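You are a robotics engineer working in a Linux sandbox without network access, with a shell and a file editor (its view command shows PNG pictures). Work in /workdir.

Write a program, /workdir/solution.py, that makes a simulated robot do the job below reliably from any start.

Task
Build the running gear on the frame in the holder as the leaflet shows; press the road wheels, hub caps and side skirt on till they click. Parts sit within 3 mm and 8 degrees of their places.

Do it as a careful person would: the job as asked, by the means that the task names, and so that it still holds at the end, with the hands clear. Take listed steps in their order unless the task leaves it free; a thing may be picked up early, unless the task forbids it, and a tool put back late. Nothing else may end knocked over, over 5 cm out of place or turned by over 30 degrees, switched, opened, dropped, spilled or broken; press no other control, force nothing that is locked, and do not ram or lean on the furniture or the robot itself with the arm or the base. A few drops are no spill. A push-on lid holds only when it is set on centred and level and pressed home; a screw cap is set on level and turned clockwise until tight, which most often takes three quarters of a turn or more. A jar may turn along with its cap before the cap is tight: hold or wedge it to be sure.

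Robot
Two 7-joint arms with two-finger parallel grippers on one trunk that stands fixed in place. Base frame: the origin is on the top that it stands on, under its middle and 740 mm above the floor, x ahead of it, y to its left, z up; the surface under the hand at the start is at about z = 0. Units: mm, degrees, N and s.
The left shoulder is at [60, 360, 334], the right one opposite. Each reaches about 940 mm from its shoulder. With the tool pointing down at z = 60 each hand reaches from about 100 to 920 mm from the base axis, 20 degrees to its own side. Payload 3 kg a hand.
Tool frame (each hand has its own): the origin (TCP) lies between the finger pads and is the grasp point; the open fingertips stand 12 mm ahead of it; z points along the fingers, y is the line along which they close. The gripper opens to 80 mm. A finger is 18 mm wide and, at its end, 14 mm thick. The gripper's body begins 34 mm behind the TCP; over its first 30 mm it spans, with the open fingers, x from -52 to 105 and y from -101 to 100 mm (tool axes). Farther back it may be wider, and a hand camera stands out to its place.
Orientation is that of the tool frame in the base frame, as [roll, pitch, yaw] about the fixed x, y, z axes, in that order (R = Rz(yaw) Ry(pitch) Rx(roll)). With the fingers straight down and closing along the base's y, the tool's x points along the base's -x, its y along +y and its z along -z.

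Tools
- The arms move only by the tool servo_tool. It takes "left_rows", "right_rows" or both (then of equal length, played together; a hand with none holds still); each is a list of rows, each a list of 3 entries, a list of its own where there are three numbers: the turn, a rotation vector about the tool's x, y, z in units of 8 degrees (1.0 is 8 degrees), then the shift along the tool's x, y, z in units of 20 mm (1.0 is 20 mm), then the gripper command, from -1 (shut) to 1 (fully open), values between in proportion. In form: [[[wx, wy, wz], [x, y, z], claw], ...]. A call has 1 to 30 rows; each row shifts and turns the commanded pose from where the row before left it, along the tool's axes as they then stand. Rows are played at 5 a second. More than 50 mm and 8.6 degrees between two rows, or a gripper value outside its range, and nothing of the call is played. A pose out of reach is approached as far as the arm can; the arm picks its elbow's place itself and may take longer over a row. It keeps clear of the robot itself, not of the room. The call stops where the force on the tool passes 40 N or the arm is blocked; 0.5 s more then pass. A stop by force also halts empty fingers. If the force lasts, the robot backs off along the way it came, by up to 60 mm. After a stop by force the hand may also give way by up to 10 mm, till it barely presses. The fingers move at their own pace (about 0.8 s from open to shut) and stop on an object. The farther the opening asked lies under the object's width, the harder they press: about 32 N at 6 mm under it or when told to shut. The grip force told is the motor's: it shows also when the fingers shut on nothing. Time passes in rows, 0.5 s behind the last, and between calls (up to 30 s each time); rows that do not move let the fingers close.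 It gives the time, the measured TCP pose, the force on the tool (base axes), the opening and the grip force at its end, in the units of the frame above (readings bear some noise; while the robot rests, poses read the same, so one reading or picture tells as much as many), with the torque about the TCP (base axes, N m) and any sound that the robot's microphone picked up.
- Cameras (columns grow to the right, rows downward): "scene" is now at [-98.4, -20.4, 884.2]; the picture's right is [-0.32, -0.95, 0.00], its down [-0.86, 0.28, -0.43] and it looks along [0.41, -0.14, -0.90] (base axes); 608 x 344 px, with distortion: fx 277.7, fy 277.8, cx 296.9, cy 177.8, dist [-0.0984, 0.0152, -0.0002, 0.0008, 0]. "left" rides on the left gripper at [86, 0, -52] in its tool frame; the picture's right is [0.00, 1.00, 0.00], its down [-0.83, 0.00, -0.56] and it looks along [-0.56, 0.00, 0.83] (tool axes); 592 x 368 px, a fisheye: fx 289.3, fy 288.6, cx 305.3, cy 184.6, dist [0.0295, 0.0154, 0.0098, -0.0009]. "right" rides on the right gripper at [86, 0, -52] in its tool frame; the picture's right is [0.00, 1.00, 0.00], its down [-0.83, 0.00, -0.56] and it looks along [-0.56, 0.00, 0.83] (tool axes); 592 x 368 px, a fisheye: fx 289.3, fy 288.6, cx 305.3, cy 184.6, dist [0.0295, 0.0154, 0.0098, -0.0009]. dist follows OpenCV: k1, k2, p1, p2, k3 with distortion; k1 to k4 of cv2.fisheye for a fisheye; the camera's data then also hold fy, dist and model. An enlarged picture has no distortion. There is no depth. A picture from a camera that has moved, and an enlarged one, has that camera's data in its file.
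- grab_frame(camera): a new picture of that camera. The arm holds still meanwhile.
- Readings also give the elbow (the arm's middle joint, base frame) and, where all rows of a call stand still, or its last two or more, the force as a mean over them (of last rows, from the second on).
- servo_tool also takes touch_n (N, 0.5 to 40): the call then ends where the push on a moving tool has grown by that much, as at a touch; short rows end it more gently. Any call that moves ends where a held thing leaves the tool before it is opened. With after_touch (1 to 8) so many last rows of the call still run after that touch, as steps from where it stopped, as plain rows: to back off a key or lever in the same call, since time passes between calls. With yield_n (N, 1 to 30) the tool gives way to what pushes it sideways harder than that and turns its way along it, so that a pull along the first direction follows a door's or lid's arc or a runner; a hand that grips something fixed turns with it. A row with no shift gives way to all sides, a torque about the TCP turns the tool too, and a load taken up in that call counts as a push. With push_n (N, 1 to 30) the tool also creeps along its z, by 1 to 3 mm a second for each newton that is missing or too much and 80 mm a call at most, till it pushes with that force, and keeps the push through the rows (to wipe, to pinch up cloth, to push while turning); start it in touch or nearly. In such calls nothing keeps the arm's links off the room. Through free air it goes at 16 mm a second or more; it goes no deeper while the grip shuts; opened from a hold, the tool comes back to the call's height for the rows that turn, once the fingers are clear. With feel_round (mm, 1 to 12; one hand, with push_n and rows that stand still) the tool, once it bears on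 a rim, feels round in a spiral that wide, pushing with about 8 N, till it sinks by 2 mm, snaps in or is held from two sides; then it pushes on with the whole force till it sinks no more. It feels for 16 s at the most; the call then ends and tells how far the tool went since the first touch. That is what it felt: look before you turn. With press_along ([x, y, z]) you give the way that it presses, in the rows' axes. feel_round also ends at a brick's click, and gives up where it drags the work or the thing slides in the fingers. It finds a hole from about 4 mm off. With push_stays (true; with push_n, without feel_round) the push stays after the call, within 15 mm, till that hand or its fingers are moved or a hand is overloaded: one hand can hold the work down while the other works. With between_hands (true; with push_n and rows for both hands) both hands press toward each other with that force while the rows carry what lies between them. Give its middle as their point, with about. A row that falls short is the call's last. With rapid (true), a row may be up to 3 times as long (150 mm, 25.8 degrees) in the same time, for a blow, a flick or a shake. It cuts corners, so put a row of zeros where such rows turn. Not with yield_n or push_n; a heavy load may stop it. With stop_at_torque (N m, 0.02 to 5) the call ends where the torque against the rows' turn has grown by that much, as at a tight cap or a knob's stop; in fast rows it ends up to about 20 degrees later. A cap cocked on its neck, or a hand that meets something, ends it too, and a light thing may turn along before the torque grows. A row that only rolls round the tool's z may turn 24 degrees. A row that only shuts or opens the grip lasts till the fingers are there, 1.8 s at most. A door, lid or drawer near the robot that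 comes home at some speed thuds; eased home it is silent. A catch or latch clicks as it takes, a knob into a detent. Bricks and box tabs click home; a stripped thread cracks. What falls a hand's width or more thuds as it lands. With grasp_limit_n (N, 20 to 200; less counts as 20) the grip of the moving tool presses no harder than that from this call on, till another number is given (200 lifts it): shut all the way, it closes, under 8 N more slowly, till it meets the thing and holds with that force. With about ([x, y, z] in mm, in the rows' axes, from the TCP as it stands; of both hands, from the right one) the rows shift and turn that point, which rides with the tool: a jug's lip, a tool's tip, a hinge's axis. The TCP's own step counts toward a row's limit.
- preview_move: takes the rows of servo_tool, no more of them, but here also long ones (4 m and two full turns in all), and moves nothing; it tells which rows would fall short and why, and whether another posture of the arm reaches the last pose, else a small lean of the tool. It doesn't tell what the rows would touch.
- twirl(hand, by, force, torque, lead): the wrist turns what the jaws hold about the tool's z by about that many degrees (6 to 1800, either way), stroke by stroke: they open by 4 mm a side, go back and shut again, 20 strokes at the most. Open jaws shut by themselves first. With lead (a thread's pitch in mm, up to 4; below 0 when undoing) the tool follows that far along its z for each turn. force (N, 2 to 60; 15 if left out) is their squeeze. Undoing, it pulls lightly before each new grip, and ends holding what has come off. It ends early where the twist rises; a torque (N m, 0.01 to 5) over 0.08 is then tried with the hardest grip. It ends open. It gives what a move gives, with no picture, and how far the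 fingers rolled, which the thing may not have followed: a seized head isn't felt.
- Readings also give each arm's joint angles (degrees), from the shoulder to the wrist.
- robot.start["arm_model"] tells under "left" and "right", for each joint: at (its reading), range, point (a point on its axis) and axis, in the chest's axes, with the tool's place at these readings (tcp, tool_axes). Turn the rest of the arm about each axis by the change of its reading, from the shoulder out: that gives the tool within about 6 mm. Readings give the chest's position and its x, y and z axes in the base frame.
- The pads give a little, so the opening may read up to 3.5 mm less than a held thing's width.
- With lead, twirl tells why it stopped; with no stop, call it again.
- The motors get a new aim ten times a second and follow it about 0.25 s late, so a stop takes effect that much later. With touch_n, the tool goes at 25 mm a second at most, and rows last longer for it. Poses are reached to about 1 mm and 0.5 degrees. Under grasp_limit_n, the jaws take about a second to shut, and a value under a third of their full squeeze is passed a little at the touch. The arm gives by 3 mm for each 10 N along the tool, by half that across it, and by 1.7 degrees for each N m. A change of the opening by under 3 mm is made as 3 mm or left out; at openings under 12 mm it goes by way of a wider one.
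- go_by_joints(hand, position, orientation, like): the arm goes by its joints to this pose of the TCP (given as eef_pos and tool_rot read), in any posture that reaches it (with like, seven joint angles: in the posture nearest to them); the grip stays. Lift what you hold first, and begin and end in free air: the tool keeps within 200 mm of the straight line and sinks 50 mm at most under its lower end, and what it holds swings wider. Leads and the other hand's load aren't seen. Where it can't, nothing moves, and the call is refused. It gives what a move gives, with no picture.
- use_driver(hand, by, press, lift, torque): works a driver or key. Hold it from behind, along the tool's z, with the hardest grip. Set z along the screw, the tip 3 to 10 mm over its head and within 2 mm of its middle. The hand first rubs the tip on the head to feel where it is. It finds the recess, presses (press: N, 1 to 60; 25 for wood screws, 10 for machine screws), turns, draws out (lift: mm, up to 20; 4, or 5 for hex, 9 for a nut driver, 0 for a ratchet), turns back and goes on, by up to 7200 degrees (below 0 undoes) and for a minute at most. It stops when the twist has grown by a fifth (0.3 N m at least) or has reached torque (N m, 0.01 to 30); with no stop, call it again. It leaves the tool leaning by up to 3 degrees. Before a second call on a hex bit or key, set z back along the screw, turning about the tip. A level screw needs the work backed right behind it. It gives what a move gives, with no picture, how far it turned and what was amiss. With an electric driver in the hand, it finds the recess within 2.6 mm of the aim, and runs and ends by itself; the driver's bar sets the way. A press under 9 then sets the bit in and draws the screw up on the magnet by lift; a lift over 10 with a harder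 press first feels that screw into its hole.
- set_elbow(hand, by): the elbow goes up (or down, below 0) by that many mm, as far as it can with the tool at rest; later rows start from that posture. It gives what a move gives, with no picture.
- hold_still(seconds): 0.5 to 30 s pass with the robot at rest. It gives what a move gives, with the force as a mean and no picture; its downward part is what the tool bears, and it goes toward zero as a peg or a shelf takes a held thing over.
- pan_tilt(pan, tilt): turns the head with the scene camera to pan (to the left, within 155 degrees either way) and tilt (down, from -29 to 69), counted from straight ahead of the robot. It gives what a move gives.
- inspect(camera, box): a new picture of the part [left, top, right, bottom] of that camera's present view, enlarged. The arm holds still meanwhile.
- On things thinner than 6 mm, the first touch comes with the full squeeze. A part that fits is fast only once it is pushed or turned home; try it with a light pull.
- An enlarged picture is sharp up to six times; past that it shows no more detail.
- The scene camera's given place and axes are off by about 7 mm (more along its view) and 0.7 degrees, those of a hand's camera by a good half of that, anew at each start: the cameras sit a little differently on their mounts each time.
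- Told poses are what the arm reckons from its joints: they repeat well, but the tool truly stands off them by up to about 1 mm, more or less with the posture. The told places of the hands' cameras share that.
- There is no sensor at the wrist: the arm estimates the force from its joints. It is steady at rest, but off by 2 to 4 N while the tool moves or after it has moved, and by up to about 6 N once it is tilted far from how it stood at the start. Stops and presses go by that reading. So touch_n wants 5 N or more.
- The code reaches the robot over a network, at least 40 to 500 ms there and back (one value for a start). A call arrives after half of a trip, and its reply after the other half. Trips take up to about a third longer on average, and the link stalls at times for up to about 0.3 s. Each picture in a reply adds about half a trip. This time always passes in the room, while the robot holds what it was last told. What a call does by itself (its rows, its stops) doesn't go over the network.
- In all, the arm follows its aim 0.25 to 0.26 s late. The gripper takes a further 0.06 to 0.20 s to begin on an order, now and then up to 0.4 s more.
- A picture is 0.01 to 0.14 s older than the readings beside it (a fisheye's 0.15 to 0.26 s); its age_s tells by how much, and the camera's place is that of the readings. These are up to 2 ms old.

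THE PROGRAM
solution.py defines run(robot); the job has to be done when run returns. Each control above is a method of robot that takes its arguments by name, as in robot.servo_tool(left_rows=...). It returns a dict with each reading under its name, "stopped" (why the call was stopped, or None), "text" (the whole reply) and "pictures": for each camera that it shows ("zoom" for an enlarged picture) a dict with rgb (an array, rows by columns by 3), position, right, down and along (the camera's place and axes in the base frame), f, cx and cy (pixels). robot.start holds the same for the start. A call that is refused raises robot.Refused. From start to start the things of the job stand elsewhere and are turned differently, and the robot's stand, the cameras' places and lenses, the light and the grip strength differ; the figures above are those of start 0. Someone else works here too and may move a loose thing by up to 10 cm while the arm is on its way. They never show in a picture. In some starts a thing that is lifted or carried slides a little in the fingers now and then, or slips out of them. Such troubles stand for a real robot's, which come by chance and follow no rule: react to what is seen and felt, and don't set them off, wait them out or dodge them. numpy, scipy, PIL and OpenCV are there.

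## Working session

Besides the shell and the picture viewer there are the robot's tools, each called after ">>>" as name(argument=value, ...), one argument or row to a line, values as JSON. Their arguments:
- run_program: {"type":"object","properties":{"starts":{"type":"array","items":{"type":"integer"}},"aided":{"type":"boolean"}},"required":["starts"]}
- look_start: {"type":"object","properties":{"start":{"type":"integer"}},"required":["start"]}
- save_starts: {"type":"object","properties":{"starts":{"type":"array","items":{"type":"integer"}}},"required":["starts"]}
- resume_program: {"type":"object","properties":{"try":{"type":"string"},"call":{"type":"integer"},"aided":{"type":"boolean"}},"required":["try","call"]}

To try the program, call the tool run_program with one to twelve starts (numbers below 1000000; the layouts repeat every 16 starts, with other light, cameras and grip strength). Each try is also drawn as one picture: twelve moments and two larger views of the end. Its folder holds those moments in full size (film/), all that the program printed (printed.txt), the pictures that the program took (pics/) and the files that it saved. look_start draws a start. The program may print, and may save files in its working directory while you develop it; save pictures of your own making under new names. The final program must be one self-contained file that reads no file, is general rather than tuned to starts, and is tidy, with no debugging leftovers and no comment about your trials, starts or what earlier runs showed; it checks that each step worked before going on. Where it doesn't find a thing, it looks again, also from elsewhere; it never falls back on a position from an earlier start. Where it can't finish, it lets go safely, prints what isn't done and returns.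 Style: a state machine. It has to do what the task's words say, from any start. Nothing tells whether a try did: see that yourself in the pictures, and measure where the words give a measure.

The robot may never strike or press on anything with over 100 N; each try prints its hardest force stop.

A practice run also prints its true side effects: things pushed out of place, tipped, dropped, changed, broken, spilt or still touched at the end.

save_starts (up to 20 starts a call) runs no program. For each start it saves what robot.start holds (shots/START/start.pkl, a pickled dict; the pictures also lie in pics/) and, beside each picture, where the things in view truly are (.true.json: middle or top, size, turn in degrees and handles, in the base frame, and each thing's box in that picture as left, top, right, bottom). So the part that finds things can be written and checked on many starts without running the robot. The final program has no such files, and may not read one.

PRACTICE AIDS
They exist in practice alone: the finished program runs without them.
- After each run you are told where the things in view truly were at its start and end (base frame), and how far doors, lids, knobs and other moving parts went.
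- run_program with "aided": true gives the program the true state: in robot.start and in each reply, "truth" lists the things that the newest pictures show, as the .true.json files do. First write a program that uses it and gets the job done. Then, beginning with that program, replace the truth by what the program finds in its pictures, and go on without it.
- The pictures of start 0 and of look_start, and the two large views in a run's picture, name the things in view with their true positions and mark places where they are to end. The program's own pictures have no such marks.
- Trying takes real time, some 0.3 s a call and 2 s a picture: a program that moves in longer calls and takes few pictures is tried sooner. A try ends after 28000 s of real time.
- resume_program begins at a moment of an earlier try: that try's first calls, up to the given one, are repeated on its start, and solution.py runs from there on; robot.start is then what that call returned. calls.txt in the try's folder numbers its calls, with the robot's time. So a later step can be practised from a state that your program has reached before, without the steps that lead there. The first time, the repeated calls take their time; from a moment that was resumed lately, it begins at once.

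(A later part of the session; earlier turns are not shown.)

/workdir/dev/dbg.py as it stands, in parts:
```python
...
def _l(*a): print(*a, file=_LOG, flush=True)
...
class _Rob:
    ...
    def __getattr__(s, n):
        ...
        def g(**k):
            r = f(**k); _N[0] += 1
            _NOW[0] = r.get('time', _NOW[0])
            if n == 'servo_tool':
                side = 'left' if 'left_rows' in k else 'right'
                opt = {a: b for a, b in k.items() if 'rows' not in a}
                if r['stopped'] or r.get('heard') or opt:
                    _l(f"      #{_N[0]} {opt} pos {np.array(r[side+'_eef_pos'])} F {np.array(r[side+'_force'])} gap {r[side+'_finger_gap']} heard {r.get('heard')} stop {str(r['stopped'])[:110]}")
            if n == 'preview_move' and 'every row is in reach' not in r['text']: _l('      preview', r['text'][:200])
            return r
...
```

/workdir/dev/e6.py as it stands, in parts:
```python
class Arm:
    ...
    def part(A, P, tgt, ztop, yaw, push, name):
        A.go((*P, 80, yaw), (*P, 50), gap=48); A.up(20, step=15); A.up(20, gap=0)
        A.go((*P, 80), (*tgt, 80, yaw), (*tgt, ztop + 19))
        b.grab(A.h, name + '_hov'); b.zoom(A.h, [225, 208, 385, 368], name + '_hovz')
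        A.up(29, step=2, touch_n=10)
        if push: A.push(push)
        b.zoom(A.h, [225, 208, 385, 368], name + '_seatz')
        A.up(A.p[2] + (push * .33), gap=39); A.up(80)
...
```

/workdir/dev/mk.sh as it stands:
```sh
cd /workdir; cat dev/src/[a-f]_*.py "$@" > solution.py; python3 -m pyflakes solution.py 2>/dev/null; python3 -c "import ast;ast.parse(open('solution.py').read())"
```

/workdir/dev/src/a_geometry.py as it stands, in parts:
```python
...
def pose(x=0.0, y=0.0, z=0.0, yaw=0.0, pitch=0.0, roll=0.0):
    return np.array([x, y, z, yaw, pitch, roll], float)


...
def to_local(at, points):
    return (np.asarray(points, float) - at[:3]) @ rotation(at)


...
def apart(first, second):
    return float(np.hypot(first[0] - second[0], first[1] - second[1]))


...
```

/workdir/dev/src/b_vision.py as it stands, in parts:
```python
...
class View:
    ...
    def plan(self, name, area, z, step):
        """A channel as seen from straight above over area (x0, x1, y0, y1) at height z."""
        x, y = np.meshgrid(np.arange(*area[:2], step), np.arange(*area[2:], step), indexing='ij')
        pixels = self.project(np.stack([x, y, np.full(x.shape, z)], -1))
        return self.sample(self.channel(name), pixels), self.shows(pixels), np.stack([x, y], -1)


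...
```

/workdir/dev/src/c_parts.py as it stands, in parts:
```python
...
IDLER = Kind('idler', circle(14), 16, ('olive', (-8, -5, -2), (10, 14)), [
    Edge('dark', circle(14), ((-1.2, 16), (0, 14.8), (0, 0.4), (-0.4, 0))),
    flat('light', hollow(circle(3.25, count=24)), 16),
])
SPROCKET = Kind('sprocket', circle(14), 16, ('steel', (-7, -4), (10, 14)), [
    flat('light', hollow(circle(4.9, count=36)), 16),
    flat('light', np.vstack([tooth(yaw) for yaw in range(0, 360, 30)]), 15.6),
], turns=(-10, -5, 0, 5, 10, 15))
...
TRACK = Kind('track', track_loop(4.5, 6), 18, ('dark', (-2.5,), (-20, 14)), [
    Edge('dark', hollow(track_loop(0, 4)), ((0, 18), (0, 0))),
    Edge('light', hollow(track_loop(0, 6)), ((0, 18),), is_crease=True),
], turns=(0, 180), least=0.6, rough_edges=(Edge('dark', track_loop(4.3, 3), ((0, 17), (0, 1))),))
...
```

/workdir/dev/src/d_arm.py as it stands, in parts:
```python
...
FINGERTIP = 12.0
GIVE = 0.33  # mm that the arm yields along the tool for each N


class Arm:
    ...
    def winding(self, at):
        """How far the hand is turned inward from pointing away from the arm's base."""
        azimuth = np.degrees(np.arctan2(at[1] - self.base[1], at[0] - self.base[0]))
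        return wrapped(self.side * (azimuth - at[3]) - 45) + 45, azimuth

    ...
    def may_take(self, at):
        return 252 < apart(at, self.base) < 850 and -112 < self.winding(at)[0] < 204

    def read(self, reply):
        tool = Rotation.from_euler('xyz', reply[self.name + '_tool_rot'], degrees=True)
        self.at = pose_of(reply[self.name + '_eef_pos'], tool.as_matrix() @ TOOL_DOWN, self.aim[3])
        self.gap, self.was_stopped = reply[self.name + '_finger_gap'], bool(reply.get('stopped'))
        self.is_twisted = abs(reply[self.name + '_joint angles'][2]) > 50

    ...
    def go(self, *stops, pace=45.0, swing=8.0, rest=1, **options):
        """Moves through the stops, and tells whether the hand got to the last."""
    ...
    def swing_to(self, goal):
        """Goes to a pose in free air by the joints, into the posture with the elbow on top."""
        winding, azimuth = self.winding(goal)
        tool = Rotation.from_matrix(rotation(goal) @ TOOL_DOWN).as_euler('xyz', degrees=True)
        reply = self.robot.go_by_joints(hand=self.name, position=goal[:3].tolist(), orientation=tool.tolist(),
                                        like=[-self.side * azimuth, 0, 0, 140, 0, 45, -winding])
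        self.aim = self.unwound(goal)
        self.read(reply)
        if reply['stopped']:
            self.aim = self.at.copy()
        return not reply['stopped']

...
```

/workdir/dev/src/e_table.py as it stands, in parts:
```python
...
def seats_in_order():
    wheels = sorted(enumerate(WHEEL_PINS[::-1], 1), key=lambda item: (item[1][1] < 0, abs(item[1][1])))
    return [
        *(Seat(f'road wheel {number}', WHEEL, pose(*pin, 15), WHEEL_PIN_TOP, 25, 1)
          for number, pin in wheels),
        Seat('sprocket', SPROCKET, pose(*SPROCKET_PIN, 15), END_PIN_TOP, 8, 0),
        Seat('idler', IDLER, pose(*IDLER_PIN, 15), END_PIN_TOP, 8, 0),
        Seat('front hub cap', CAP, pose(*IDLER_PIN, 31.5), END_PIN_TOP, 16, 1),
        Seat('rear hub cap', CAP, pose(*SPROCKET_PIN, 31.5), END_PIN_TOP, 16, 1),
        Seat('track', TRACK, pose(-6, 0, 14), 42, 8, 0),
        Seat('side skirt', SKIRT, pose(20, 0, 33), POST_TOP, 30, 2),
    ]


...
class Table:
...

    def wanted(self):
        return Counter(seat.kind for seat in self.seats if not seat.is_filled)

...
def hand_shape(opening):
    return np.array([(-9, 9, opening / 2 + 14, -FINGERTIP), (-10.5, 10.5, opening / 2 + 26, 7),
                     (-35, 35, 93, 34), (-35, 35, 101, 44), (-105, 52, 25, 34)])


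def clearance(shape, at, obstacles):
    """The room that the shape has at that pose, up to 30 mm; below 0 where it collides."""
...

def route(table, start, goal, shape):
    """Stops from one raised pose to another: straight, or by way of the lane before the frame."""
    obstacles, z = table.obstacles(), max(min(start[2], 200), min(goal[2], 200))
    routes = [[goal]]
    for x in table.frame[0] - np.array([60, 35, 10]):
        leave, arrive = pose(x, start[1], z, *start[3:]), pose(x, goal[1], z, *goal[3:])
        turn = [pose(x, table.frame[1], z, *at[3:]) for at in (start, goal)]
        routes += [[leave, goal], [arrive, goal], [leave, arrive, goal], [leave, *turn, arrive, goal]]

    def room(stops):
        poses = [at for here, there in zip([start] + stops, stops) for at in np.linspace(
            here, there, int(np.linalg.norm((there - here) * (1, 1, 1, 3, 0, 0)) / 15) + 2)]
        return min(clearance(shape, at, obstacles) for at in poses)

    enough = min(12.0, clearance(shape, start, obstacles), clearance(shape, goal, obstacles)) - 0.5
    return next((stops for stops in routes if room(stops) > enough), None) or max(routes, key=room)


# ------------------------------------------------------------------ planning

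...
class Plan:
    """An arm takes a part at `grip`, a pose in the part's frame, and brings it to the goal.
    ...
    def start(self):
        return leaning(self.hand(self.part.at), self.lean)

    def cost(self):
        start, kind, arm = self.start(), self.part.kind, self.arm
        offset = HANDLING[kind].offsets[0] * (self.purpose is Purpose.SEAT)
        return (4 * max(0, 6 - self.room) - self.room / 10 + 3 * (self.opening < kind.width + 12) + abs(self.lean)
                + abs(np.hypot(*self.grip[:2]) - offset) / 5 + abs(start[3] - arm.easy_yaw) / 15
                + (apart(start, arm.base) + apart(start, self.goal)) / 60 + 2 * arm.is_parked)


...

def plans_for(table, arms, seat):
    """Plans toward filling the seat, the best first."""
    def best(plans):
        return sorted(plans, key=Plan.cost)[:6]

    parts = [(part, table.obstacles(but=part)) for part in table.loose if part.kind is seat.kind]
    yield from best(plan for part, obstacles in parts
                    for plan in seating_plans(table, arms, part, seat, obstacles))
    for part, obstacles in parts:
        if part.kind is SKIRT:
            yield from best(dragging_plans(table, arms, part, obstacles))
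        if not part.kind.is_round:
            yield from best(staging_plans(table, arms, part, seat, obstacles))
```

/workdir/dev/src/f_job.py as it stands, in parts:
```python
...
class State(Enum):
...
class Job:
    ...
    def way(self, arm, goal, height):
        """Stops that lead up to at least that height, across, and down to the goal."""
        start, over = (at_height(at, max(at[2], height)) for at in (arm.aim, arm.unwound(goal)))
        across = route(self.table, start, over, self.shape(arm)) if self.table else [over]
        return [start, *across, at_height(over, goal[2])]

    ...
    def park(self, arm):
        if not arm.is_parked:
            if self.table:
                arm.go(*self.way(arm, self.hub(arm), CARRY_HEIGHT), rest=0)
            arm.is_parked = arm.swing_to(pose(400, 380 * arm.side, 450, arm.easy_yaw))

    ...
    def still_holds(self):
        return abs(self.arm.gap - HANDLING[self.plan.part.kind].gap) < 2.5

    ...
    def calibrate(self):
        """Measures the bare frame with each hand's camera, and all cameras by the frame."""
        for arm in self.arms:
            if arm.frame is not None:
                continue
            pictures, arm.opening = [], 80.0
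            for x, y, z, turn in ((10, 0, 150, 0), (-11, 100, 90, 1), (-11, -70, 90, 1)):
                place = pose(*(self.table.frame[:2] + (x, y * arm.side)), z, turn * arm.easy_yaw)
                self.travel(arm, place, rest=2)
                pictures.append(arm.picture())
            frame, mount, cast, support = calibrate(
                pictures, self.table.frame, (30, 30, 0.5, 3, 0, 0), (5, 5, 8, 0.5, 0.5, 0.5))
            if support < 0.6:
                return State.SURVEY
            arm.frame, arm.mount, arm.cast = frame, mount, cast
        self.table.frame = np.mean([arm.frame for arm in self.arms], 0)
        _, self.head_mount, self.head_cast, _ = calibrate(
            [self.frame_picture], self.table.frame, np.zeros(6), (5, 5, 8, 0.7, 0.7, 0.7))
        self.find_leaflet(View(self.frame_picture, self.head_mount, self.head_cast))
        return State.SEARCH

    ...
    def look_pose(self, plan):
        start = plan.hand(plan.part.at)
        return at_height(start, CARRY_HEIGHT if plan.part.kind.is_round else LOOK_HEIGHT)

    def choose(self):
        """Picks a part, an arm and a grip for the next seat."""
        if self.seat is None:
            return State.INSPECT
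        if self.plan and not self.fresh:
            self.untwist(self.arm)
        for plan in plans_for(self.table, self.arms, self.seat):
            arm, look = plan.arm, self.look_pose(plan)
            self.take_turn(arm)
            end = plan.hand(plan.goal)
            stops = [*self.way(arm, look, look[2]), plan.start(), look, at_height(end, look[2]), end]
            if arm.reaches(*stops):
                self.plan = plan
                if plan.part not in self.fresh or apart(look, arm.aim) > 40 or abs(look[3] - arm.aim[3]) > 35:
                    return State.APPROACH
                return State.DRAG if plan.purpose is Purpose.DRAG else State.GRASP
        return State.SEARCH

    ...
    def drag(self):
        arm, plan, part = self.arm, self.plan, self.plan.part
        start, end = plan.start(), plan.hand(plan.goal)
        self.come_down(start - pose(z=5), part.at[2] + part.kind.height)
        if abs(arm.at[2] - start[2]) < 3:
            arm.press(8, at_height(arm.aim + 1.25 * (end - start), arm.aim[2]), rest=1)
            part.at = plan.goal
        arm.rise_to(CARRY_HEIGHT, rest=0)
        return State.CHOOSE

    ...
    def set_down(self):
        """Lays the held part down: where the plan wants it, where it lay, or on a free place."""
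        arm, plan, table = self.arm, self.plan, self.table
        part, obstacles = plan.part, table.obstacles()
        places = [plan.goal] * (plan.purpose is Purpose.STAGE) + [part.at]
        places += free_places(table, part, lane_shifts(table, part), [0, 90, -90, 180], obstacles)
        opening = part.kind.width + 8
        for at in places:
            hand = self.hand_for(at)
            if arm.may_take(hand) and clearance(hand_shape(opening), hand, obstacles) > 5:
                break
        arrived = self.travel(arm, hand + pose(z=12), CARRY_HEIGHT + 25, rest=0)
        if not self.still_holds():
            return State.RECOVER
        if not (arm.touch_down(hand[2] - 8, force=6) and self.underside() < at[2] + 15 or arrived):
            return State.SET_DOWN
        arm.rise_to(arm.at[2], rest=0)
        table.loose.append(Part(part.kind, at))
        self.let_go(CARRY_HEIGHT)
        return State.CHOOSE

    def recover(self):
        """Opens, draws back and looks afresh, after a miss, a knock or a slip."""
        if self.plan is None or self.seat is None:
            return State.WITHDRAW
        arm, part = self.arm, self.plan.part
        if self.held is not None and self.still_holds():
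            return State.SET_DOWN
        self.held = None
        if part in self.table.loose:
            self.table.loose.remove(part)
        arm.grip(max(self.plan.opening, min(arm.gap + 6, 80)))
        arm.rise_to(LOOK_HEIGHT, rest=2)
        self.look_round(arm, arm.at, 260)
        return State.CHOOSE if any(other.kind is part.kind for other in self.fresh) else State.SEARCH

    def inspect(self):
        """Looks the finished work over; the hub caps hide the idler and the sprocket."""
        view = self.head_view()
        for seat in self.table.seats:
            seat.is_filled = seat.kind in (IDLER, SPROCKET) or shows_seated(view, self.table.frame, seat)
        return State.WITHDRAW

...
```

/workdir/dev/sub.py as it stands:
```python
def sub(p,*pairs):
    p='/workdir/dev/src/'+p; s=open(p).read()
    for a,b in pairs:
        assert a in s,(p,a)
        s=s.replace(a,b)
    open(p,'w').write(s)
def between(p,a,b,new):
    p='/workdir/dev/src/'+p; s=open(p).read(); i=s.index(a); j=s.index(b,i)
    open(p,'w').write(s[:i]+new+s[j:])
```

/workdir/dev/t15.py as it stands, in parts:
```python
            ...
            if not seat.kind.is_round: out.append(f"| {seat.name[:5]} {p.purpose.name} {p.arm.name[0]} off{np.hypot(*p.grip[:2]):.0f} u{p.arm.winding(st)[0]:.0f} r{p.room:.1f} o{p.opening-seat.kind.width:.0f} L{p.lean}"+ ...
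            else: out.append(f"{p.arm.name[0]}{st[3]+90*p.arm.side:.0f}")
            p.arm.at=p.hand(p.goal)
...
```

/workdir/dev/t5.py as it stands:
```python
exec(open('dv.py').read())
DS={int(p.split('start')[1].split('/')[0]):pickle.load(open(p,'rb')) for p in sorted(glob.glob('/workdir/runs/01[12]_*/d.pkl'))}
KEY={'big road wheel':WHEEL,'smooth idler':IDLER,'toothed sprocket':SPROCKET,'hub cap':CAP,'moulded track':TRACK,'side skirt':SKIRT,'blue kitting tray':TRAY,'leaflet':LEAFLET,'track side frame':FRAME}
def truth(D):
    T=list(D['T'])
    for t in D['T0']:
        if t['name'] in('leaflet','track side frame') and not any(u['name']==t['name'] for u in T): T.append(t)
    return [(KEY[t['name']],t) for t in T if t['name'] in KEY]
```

```bash
cd /workdir; grep -h -B1 "passed its limit" runs/019_*/log.txt | grep -v "^--" | sed 's/  */ /g' | cut -c1-150 | head -30; echo; grep -h "push_n': 25\|push_n': 16\|push_n': 30" runs/019_*/log.txt | sed 's/  */ /g; s/pos .*F//; s/#[0-9]*//' | awk '{print $2, $(NF-6), $(NF-2)}' | sort | tr '\n' ';' | cut -c1-1500
```

```text
 #366 {'push_n': 30} pos [402.9 62.2 53.9] F [-7.9 5.4 30.7] gap 0.0 heard None stop None
 #367 {} pos [403.2 62.2 54. ] F [0.2 0.7 4.6] gap 0.0 heard None stop stopped in row 2 (left hand): the force on the tool passed its limit at 40 N (t
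 #370 {'push_n': 30} pos [404. -82.9 53.6] F [-8.3 8.3 30.1] gap 0.0 heard None stop None
 #371 {} pos [404. -82.8 53.7] F [-0.7 2.7 3.4] gap 0.0 heard None stop stopped in row 2 (left hand): the force on the tool passed its limit at 40 N (
 #330 {'push_n': 30} pos [403.6 62.5 54.4] F [-7. 6.4 29.1] gap 0.0 heard None stop None
 #331 {} pos [403.5 62.6 54.6] F [-0.3 -0.7 0.9] gap 0.0 heard None stop stopped in row 2 (left hand): the force on the tool passed its limit at 40 N 
 #344 {'push_n': 30} pos [403.4 62.4 54.2] F [-7.6 6. 28.9] gap 0.0 heard None stop None
 #345 {} pos [403.3 62.5 54.4] F [-0.7 -0.3 1.7] gap 0.0 heard None stop stopped in row 2 (left hand): the force on the tool passed its limit at 40 N 
 #353 {'push_n': 30} pos [402.2 63.7 54.6] F [ -9.1 -11.3 32.1] gap 0.0 heard None stop None
 #354 {} pos [402.9 64.1 54.4] F [-0.6 -1.4 2.7] gap 0.4 heard None stop stopped in row 2 (right hand): the force on the tool passed its limit at 40 N
 #367 {'push_n': 30} pos [403. 63.5 54.3] F [ -9.3 -10.9 30.9] gap 0.0 heard None stop None
 #368 {} pos [403.5 63.4 54.5] F [-0.5 -2.1 1.4] gap 0.4 heard None stop stopped in row 2 (right hand): the force on the tool passed its limit at 40 N
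 #342 {'push_n': 30} pos [399.4 55.8 47.8] F [-3. 6. 29.7] gap 33.2 heard snap stop None
 #343 {} pos [399.5 55.7 47.8] F [-0.2 -1. 1.1] gap 33.2 heard None stop stopped in row 2 (left hand): the force on the tool passed its limit at 40 N 
 #357 {'push_n': 30} pos [402.2 -32.1 54. ] F [-7.5 9. 29.9] gap 0.0 heard None stop None
 #358 {} pos [402.2 -31.7 54.2] F [-0.6 -0.4 0. ] gap 0.0 heard None stop stopped in row 2 (left hand): the force on the tool passed its limit at 40 N
 #367 {'push_n': 30} pos [402.7 111.6 54.1] F [-5.6 6.6 30.3] gap 0.0 heard None stop None
 #368 {} pos [402.8 111.6 54.2] F [-1.3 0.9 4.6] gap 0.0 heard None stop stopped in row 2 (left hand): the force on the tool passed its limit at 40 N 
 #371 {'push_n': 30} pos [403.5 -32.5 54.1] F [-7.3 9.4 29. ] gap 0.0 heard None stop None
 #372 {} pos [403.7 -32.6 54.3] F [-0.8 0.2 2.2] gap 0.0 heard None stop stopped in row 2 (left hand): the force on the tool passed its limit at 40 N 
 #108 {'touch_n': 9} pos [358.8 51.5 39.2] F [ 0.3 0.8 -1.2] gap 30.4 heard None stop stopped in row 4 (left hand): the force on the tool changed by a
 #109 {'push_n': 10, 'feel_round': 3} pos [360.8 53.4 39.2] F [1.1 2.3 0.6] gap 30.4 heard None stop stopped in row 8 (left hand): the force on the to
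 #165 {'touch_n': 9} pos [358.6 51.6 39.1] F [-0.4 2. -0.7] gap 30.4 heard None stop stopped in row 4 (left hand): the force on the tool changed by as
 #166 {'push_n': 10, 'feel_round': 3} pos [361.9 53.2 39.2] F [ 0.7 1.5 -0.5] gap 30.4 heard None stop stopped in row 8 (left hand): the force on the 
 #204 {'touch_n': 9} pos [358.2 51.5 39. ] F [ 0.1 1.2 -0.7] gap 30.4 heard None stop stopped in row 4 (left hand): the force on the tool changed by a
 #205 {'push_n': 10, 'feel_round': 3} pos [360.4 55.2 38.9] F [ 0.3 -0.2 -1.1] gap 30.4 heard None stop stopped in row 8 (left hand): the force on the
 #212 {'touch_n': 9} pos [359. 52.1 39. ] F [-0.5 0.1 -1. ] gap 30.4 heard None stop stopped in row 4 (left hand): the force on the tool changed by as
 #213 {'push_n': 10, 'feel_round': 3} pos [360.6 54.3 38.9] F [-0.5 1.2 -0.2] gap 30.4 heard None stop stopped in row 8 (left hand): the force on the 

16} 15.3] None;16} 15.5] snap;16} 15.6] snap;16} 15.9] None;16} 15.9] snap;16} 18.2] snap;16} 18.6] snap;16} ] snap;25} 22.5] snap;25} 22.8] snap;25} 22.8] snap;25} 23.5] snap;25} 23.6] snap;25} 23.7] snap;25} 23.8] snap;25} 23.8] snap;25} 23.9] snap;25} 24.1] snap;25} 24.1] snap;25} 24.3] snap;25} 24.4] snap;25} 24.5] snap;25} 24.6] snap;25} 24.6] snap;25} 24.8] snap;25} 24.8] snap;25} 24.8] snap;25} 24.9] snap;25} 24.9] snap;25} 25.1] snap;25} 25.2] snap;25} 25.4] snap;25} 25.4] snap;25} 25.5] snap;25} 25.6] snap;25} 25.7] snap;25} 25.8] snap;25} 25.9] snap;25} 25.9] snap;25} 26.2] snap;25} 26.4] snap;25} 26.5] snap;25} 26.8] snap;25} 26.8] snap;25} ] snap;25} ] snap;30} 27.7] snap;30} 28.3] snap;30} 28.8] None;30} 28.8] snap;30} 28.9] None;30} 29.1] None;30} 29.3] None;30} 29.3] None;30} 29.7] None;30} 29.7] snap;30} 29.9] None;30} 30.1] None;30} 30.1] None;30} 30.2] None;30} 30.3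] None;30} 30.7] None;30} 30.9] None;30} 32.1] None;30} ] None;30} ] None;
```

```bash
cd /workdir; grep -rh "passed its limit at" runs/0*/printed.txt runs/0*/*.txt 2>/dev/null | sed 's/.*stop //' | cut -c1-400 | sort | uniq -c | sort -rn | head -5; grep -h -A2 "push_n': 25" runs/019_start33/log.txt | sed 's/  */ /g' | cut -c1-150 | head -8;  grep -h -B3 -A3 "push_n': 16} .*None stop" runs/019_start3*/log.txt | sed 's/  */ /g' | cut -c1-170
```

```text
      9 stopped in row 2 (left hand): the force on the tool passed its limit at 40 N (the readings are from after the 
      4 stopped in row 8 (left hand): the force on the tool passed its limit at 40 N (the readings are from after the 
      2 stopped in row 2 (right hand): the force on the tool passed its limit at 40 N (the readings are from after the
      2 move right [369 -30  22] -> [368.4 -30.2  27.9] rot err [ 0.  -0.2 -0. ] F [0.6, -2.1, -1.1] gap 30.9 stopped stopped in row 2 (right hand): the force on the tool passed its limit at 40 N (the readings are from after the stop); the commanded pose is now the measured one t 47.5
      2 move left [364 392  19] -> [362.7 391.6  18.2] rot err [ 0.   0.3 -0.1] F [-1.8, 0.2, -0.4] gap 34.2 stopped stopped in row 4 (left hand): the force on the tool passed its limit at 40 N (the readings are from after the stop); the commanded pose is now the measured one t 212.1
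 #50 {'push_n': 25} pos [368.7 10.8 29.4] F [-6.6 7.5 24.4] gap 31.0 heard snap stop None
 99.3 #49-51 press -> RELEASE at [368.8 10.7 29.4 -90.2 -0.5 0. ] gap 31.0 tw 0 part-seat [ 0.1 -0.3 -0.5]
 103.5 #51-54 release -> CHECK at [368.5 10.6 84. -90.2 -0.5 0. ] gap 40.0 tw 0
--
 #73 {'push_n': 25} pos [369. 50.2 30. ] F [-6.8 7.7 26.5] gap 31.3 heard snap stop None
 130.9 #72-74 press -> RELEASE at [369. 50.2 30. -90. -0.2 0.1] gap 31.0 tw 0 part-seat [ 0.2 -0.2 -0.3]
 134.7 #74-77 release -> CHECK at [368.4 50.8 85.2 -90.1 -0.2 0.1] gap 40.0 tw 0
--
 #231 {'touch_n': 9} pos [381.3 128.2 51. ] F [0.8 1.3 0.3] gap 14.0 heard None stop stopped in row 4 (left hand): the force on the tool changed by as much as was asked; 
 #232 {'push_n': 10, 'feel_round': 3} pos [381.1 128.5 46.9] F [0.2 0. 1.2] gap 14.0 heard snap stop stopped in row 8 (left hand): it sank and bears again, or is held fro
 367.8 #230-232 insert -> PRESS at [381.1 128.5 46.9 -90. -0.3 0. ] gap 14.0 tw 0 part-seat [0.3 0.7 1.1]
 #233 {'push_n': 16} pos [381.2 128.4 46.9] F [-3.4 2.4 15.3] gap 13.7 heard None stop None
 371.3 #232-234 press -> RELEASE at [381.1 128.5 47. -89.9 -0.3 0. ] gap 14.0 tw 0 part-seat [0.3 0.7 1.2]
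 375.1 #234-237 release -> CHECK at [381. 128.3 84.9 -89.9 -0.3 0. ] gap 23.0 tw 0
 fit hub cap guess [381. 129.1 31.5 -0.1 0. 0. ] -> [381.13, 129.1, 31.9, -0.05, 0.0, 0.0] sup 0.78 inview 1.00
--
 #259 {'touch_n': 9} pos [ 381.9 -146.9 52. ] F [ 0.3 -1. 1.4] gap 14.0 heard None stop stopped in row 4 (right hand): the force on the tool changed by as much as was ask
 #260 {'push_n': 10, 'feel_round': 3} pos [ 381.6 -147.8 46.8] F [-0.1 0. 2. ] gap 14.0 heard snap stop stopped in row 8 (right hand): it sank and bears again, or is held
 407.0 #258-260 insert -> PRESS at [ 381.6 -147.8 46.8 90. 1.6 -0.1] gap 14.0 tw 0 part-seat [ 0. -1.3 0.9]
 #261 {'push_n': 16} pos [ 381.7 -147.8 46.8] F [-3.7 -2.2 15.9] gap 14.0 heard None stop None
 410.5 #260-262 press -> RELEASE at [ 381.7 -147.8 46.8 90. 1.6 -0.1] gap 14.0 tw 0 part-seat [ 0.1 -1.3 0.9]
 414.8 #262-265 release -> CHECK at [ 381.4 -148.2 85. 90. 1.6 -0.1] gap 23.0 tw 0
 fit hub cap guess [ 381.8 -147.9 31.5 -0. 0. 0. ] -> [381.97, -148.08, 31.64, -0.03, 0.0, 0.0] sup 0.80 inview 1.00
```

```bash
cd /workdir/dev; python3 - <<'E'
exec(open('sub.py').read())
sub('d_arm.py',
("GIVE = 0.33  # mm that the arm yields along the tool for each N\n",
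 "GIVE = 0.33  # mm that the arm yields along the tool for each N\nEASY_REACH = (305, 815)  # nearer to its base than this, an arm has to wind its shoulder up\n"),
("""        return 252 < apart(at, self.base) < 850 and -112 < self.winding(at)[0] < 204
""","""        return 245 < apart(at, self.base) < 865 and -112 < self.winding(at)[0] < 204

    def strain(self, at):
        \"\"\"How far the place lies outside the arm's easy reach.\"\"\"
        distance = apart(at, self.base)
        return abs(distance - np.clip(distance, *EASY_REACH))
"""),
("""        reply = self.robot.go_by_joints(hand=self.name, position=goal[:3].tolist(), orientation=tool.tolist(),
                                        like=[-self.side * azimuth, 0, 0, 140, 0, 45, -winding])
""","""        try:
            reply = self.robot.go_by_joints(
                hand=self.name, position=goal[:3].tolist(), orientation=tool.tolist(),
                like=[-self.side * azimuth, 0, 0, 140, 0, 45, -winding])
        except self.robot.Refused:
            return False
"""))
between('e_table.py','def route(','# ------------------------------------------------------------------ planning','''def route(table, arm, start, goal, shape):
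    """Stops from one raised pose to another: straight, or by way of a lane along the frame."""
    obstacles, z = table.obstacles(), max(min(start[2], 200), min(goal[2], 200))
    routes = [[goal]]
    for x in table.frame[0] + np.array([50, 20, -10, -35, -60]):
        leave, arrive = pose(x, start[1], z, *start[3:]), pose(x, goal[1], z, *goal[3:])
        turn = [pose(x, table.frame[1], z, *at[3:]) for at in (start, goal)]
        routes += [[leave, goal], [arrive, goal], [leave, arrive, goal], [leave, *turn, arrive, goal]]

    def legs(stops):
        return zip([start] + stops, stops)

    def room(stops):
        poses = [at for here, there in legs(stops) for at in np.linspace(
            here, there, int(np.linalg.norm((there - here) * (1, 1, 1, 3, 0, 0)) / 15) + 2)]
        strain = max(map(arm.strain, poses)) - max(arm.strain(start), arm.strain(goal))
        return min(enough, *(clearance(shape, at, obstacles) for at in poses)) - strain / 8

    enough = min(12.0, clearance(shape, start, obstacles), clearance(shape, goal, obstacles))
    routes.sort(key=lambda stops: sum(apart(*leg) + 10 for leg in legs(stops)))
    return next((stops for stops in routes if room(stops) > enough - 0.5), None) or max(routes, key=room)


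''')
sub('e_table.py',
("POST_TOP, 30, 2)","POST_TOP, 25, 1)"),
("""+ (apart(start, arm.base) + apart(start, self.goal)) / 60 + 2 * arm.is_parked)""",
 """+ (apart(start, arm.base) + apart(start, self.goal)) / 60 + 2 * arm.is_parked
                + (arm.strain(start) + arm.strain(self.hand(self.goal))) / 2)"""),
("""def plans_for(table, arms, seat):
    \"\"\"Plans toward filling the seat, the best first.\"\"\"
    def best(plans):
        return sorted(plans, key=Plan.cost)[:6]
""","""def plans_for(table, arms, seat, cost=Plan.cost):
    \"\"\"Plans toward filling the seat, the best first.\"\"\"
    def best(plans):
        ranked = sorted(plans, key=cost)
        return ranked[:3] + [plan for plan in ranked[3:] if plan.arm is not ranked[0].arm][:3] + ranked[3:6]
"""),
("""    def wanted(self):""","""    def is_in_the_way(self, part):
        return (np.abs(to_local(self.frame, part.at[:3])[:2]) < (70, 200)).all()

    def wanted(self):"""))
sub('f_job.py',
("route(self.table, start, over,","route(self.table, arm, start, over,"),
("            if support < 0.6:\n                return State.SURVEY","            if support < 0.8:\n                return State.SURVEY"),
("""            arm.is_parked = arm.swing_to(pose(400, 380 * arm.side, 450, arm.easy_yaw))""",
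"""            rest = pose(400, 380 * arm.side, 450, arm.easy_yaw)
            arm.is_parked = arm.swing_to(rest) or arm.go(*self.way(arm, rest, rest[2]))"""),
("""    def choose(self):""","""    def is_over(self, plan):
        \"\"\"Tells whether the hand stands over the plan's part and has just seen it.\"\"\"
        look, hand = self.look_pose(plan), plan.arm.aim
        return plan.part in self.fresh and apart(look, hand) < 40 and abs(look[3] - hand[3]) < 35

    def cost(self, plan):
        \"\"\"A part that has fallen on the frame comes first; a plan that is under way is kept.\"\"\"
        is_stray = plan.part.kind.is_round and self.table.is_in_the_way(plan.part)
        return plan.cost() - 8 * self.is_over(plan) - 100 * is_stray

    def choose(self):"""),
("plans_for(self.table, self.arms, self.seat):","plans_for(self.table, self.arms, self.seat, self.cost):"),
("if plan.part not in self.fresh or apart(look, arm.aim) > 40 or abs(look[3] - arm.aim[3]) > 35:","if not self.is_over(plan):"),
("arm.aim + 1.25 * (end - start)","arm.aim + 1.05 * (end - start)"),
("""the hub caps hide the idler and the sprocket.""","""the caps and the skirt hide some of it."""),
("seat.kind in (IDLER, SPROCKET) or","seat.kind in (IDLER, SPROCKET, TRACK) or"),
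("""        if self.held is not None and self.still_holds():
            self.set_down()
        for arm in self.arms:
            self.park(arm)
""","""        for _ in range(3):
            if self.held is not None and self.still_holds():
                self.set_down()
        for arm in self.arms:
            self.park(arm)
"""))
E
sed -i 's/out.append(f"{p.arm.name\[0\]}{st\[3\]+90\*p.arm.side:.0f}")/out.append(f"{p.arm.name[0]}{st[3]+90*p.arm.side:.0f}"+(f"!{apart(st,p.arm.base):.0f}" if p.arm.strain(st) else ""))/' t15.py; python3 t15.py
```

```text
0 l0 l0!296 r0 r0 r0 l0 r0 l0!298 r-0 NONE rear hub cap | track SEAT l off56 u203 r19.5 o16 L0 | side  DRAG r off0 u-26 r22.7 o46 L0 d[-16, 0, -7] | side  SEAT r off15 u57 r6.6 o6 L-4 1.6
1 l0 l-0 r0 r-0 r-0 l0 r0 l-0 r0 r0 | track SEAT r off56 u198 r21.6 o16 L0 | side  DRAG r off0 u-32 r18.0 o46 L0 d[-20, 0, -8] | side  STAGE r off0 u48 r7.2 o16 L-4 d[-231, 5, -25] | side  SEAT r off15 u182 r17.2 o16 L0 2.2
2 l0 l-0 r0 r0 r-0 r0 r0 l-0 r0 r-15 | track SEAT l off56 u18 r30.0 o16 L-4 | side  SEAT r off25 u64 r3.3 o6 L0 0.9
3 l0 l0 l0 r0 r0 l0 r0 l-0 l0 l-0 | track SEAT l off56 u2 r18.6 o16 L-4 | side  SEAT l off15 u28 r7.0 o16 L0 1.3
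4 l0 r0 r-0 r0 r0 r-0 r0 r0 r0 r45 | track SEAT l off56 u178 r25.6 o16 L0 | side  DRAG l off0 u-29 r15.0 o46 L0 d[-26, 0, 5] | side  SEAT l off15 u55 r6.7 o6 L0 2.0
5 r-0 l0 l0 r-15 l-0 r0 r-0 l0 l-0 l0 | track SEAT l off56 u11 r29.5 o16 L0 | side  DRAG l off0 u-48 r15.0 o46 L0 d[10, 0, -6] | side  SEAT l off15 u50 r6.4 o10 L4 1.7
6 l-0 l-0 l-0 r0 l0 l-30 r-0 l0 l15 NONE rear hub cap | track SEAT l off56 u199 r30.0 o16 L0 | side  DRAG l off0 u-39 r12.5 o46 L0 d[-38, 0, 2] | side  SEAT l off15 u48 r7.1 o6 L0 1.3
7 l-0 l0 l0 r0 l0 l-15 l0 l0 l0 l-45 | track SEAT l off56 u190 r15.5 o16 L0 | side  DRAG l off0 u-44 r21.0 o46 L0 d[-14, 0, -7] | side  SEAT l off15 u53 r6.2 o6 L4 1.4
8 l-0 r0 r-0 l0 l-30 r30 l-0 r0 r-45 l-60 | track SEAT l off56 u32 r23.9 o16 L0 | side  SEAT r off15 u41 r3.3 o16 L-4 1.0
9 r0 r0 l-0 l0!297 l-0 r0 r-0 l-0!297 r0 NONE rear hub cap | track SEAT r off48 u31 r29.5 o16 L0 | side  DRAG r off0 u-44 r15.0 o46 L0 d[-14, 0, 2] | side  STAGE r off24 u48 r7.4 o16 L-4 d[-231, 13, -25] | side  SEAT r off15 u180 r17.5 o16 L0 1.8
10 r0!305 l0 l0 l-0 r0 l-60 l0 l-0 l0!299 NONE rear hub cap | track SEAT r off56 u183 r29.1 o16 L0 | side  STAGE r off0 u68 r3.1 o16 L-4 d[-227, 26, 11] | side  SEAT l off15 u173 r17.5 o16 L0 1.2
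11 l0 l0 r0 r0 l0 r0 r0 l0 r0 r0 | track SEAT r off56 u23 r25.5 o16 L0 | side  DRAG r off0 u-37 r15.0 o46 L0 d[-20, 0, 3] | side  SEAT r off15 u56 r4.0 o6 L-4 0.9
12 l-0 l0!297 r0 r0 l0 r0 r0 l0 l-15 l0!278 | track SEAT r off56 u26 r10.8 o16 L0 | side  DRAG r off0 u-36 r15.0 o46 L0 d[-30, 0, -5] | side  SEAT r off15 u49 r7.5 o6 L0 0.9
13 r0 l0 l0 l0 l0 l-30 l0 l0 l-0 l-45 | track SEAT l off56 u179 r27.1 o16 L0 | side  DRAG l off0 u-39 r15.0 o46 L0 d[-16, 0, -6] | side  STAGE l off0 u56 r6.7 o6 L0 d[-221, 12, -25] | side  SEAT r off15 u178 r17.5 o16 L0 1.3
14 r0 l0 r0 l-0 r30 l-60 l-0 l-0 r0 l-60 | track SEAT r off56 u52 r24.4 o16 L0 | side  SEAT r off25 u42 r4.7 o16 L-4 0.7
15 r0 l0 l0!291 l-0 l-30 r0 l0 l-0 l-60 r-0!833 | track SEAT r off56 u56 r17.5 o16 L0 | side  DRAG r off0 u-43 r15.0 o46 L0 d[-32, 0, 3] | side  SEAT r off15 u49 r5.4 o6 L0 1.1
```

```bash
cd /workdir/dev; python3 - <<'E'
exec(open('sub.py').read())
sub('f_job.py',("""            if arm.may_take(hand) and clearance(hand_shape(opening), hand, obstacles) > 5:""",
"""            in_reach = arm.may_take(hand) and arm.strain(hand) < arm.strain(plan.start()) + 5
            if in_reach and clearance(hand_shape(opening), hand, obstacles) > 5:"""))
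s=open('dbg.py').read()
s=s.replace("""            if n == 'preview_move'""","""            if n == 'go_by_joints' and (r['stopped'] or r.get('heard')): _l(f"      #{_N[0]} joints {k['hand']} stop {str(r['stopped'])[:100]} heard {r.get('heard')}")
            if n == 'preview_move'""")
open('dbg.py','w').write(s)
E
cat > sm.sh <<'E'
#!/bin/sh
# sm.sh NNN: one line per try, with the unusual transitions
for r in /workdir/runs/$1_*; do
 echo "$(basename $r) t=$(tail -1 $r/log.txt | cut -c1-7) $(tail -1 $r/printed.txt | cut -c1-80) | $(grep -E -- '-> (RECOVER|SET_DOWN|TAMP|SWEEP|DRAG|SURVEY)|choose -> SEARCH|insert -> CARRY' $r/log.txt | awk '{printf "%d:%s>%s ", $1,$3,$5}' | cut -c1-400) feel=$(grep -c feel_round $r/log.txt) tw=$(grep -c 'tw 1' $r/log.txt) lim=$(grep -c 'passed its limit' $r/log.txt) prev=$(grep -c preview $r/log.txt)"
done
E
chmod +x sm.sh; sh mk.sh dev/dbg.py
```

```text
(no output)
```

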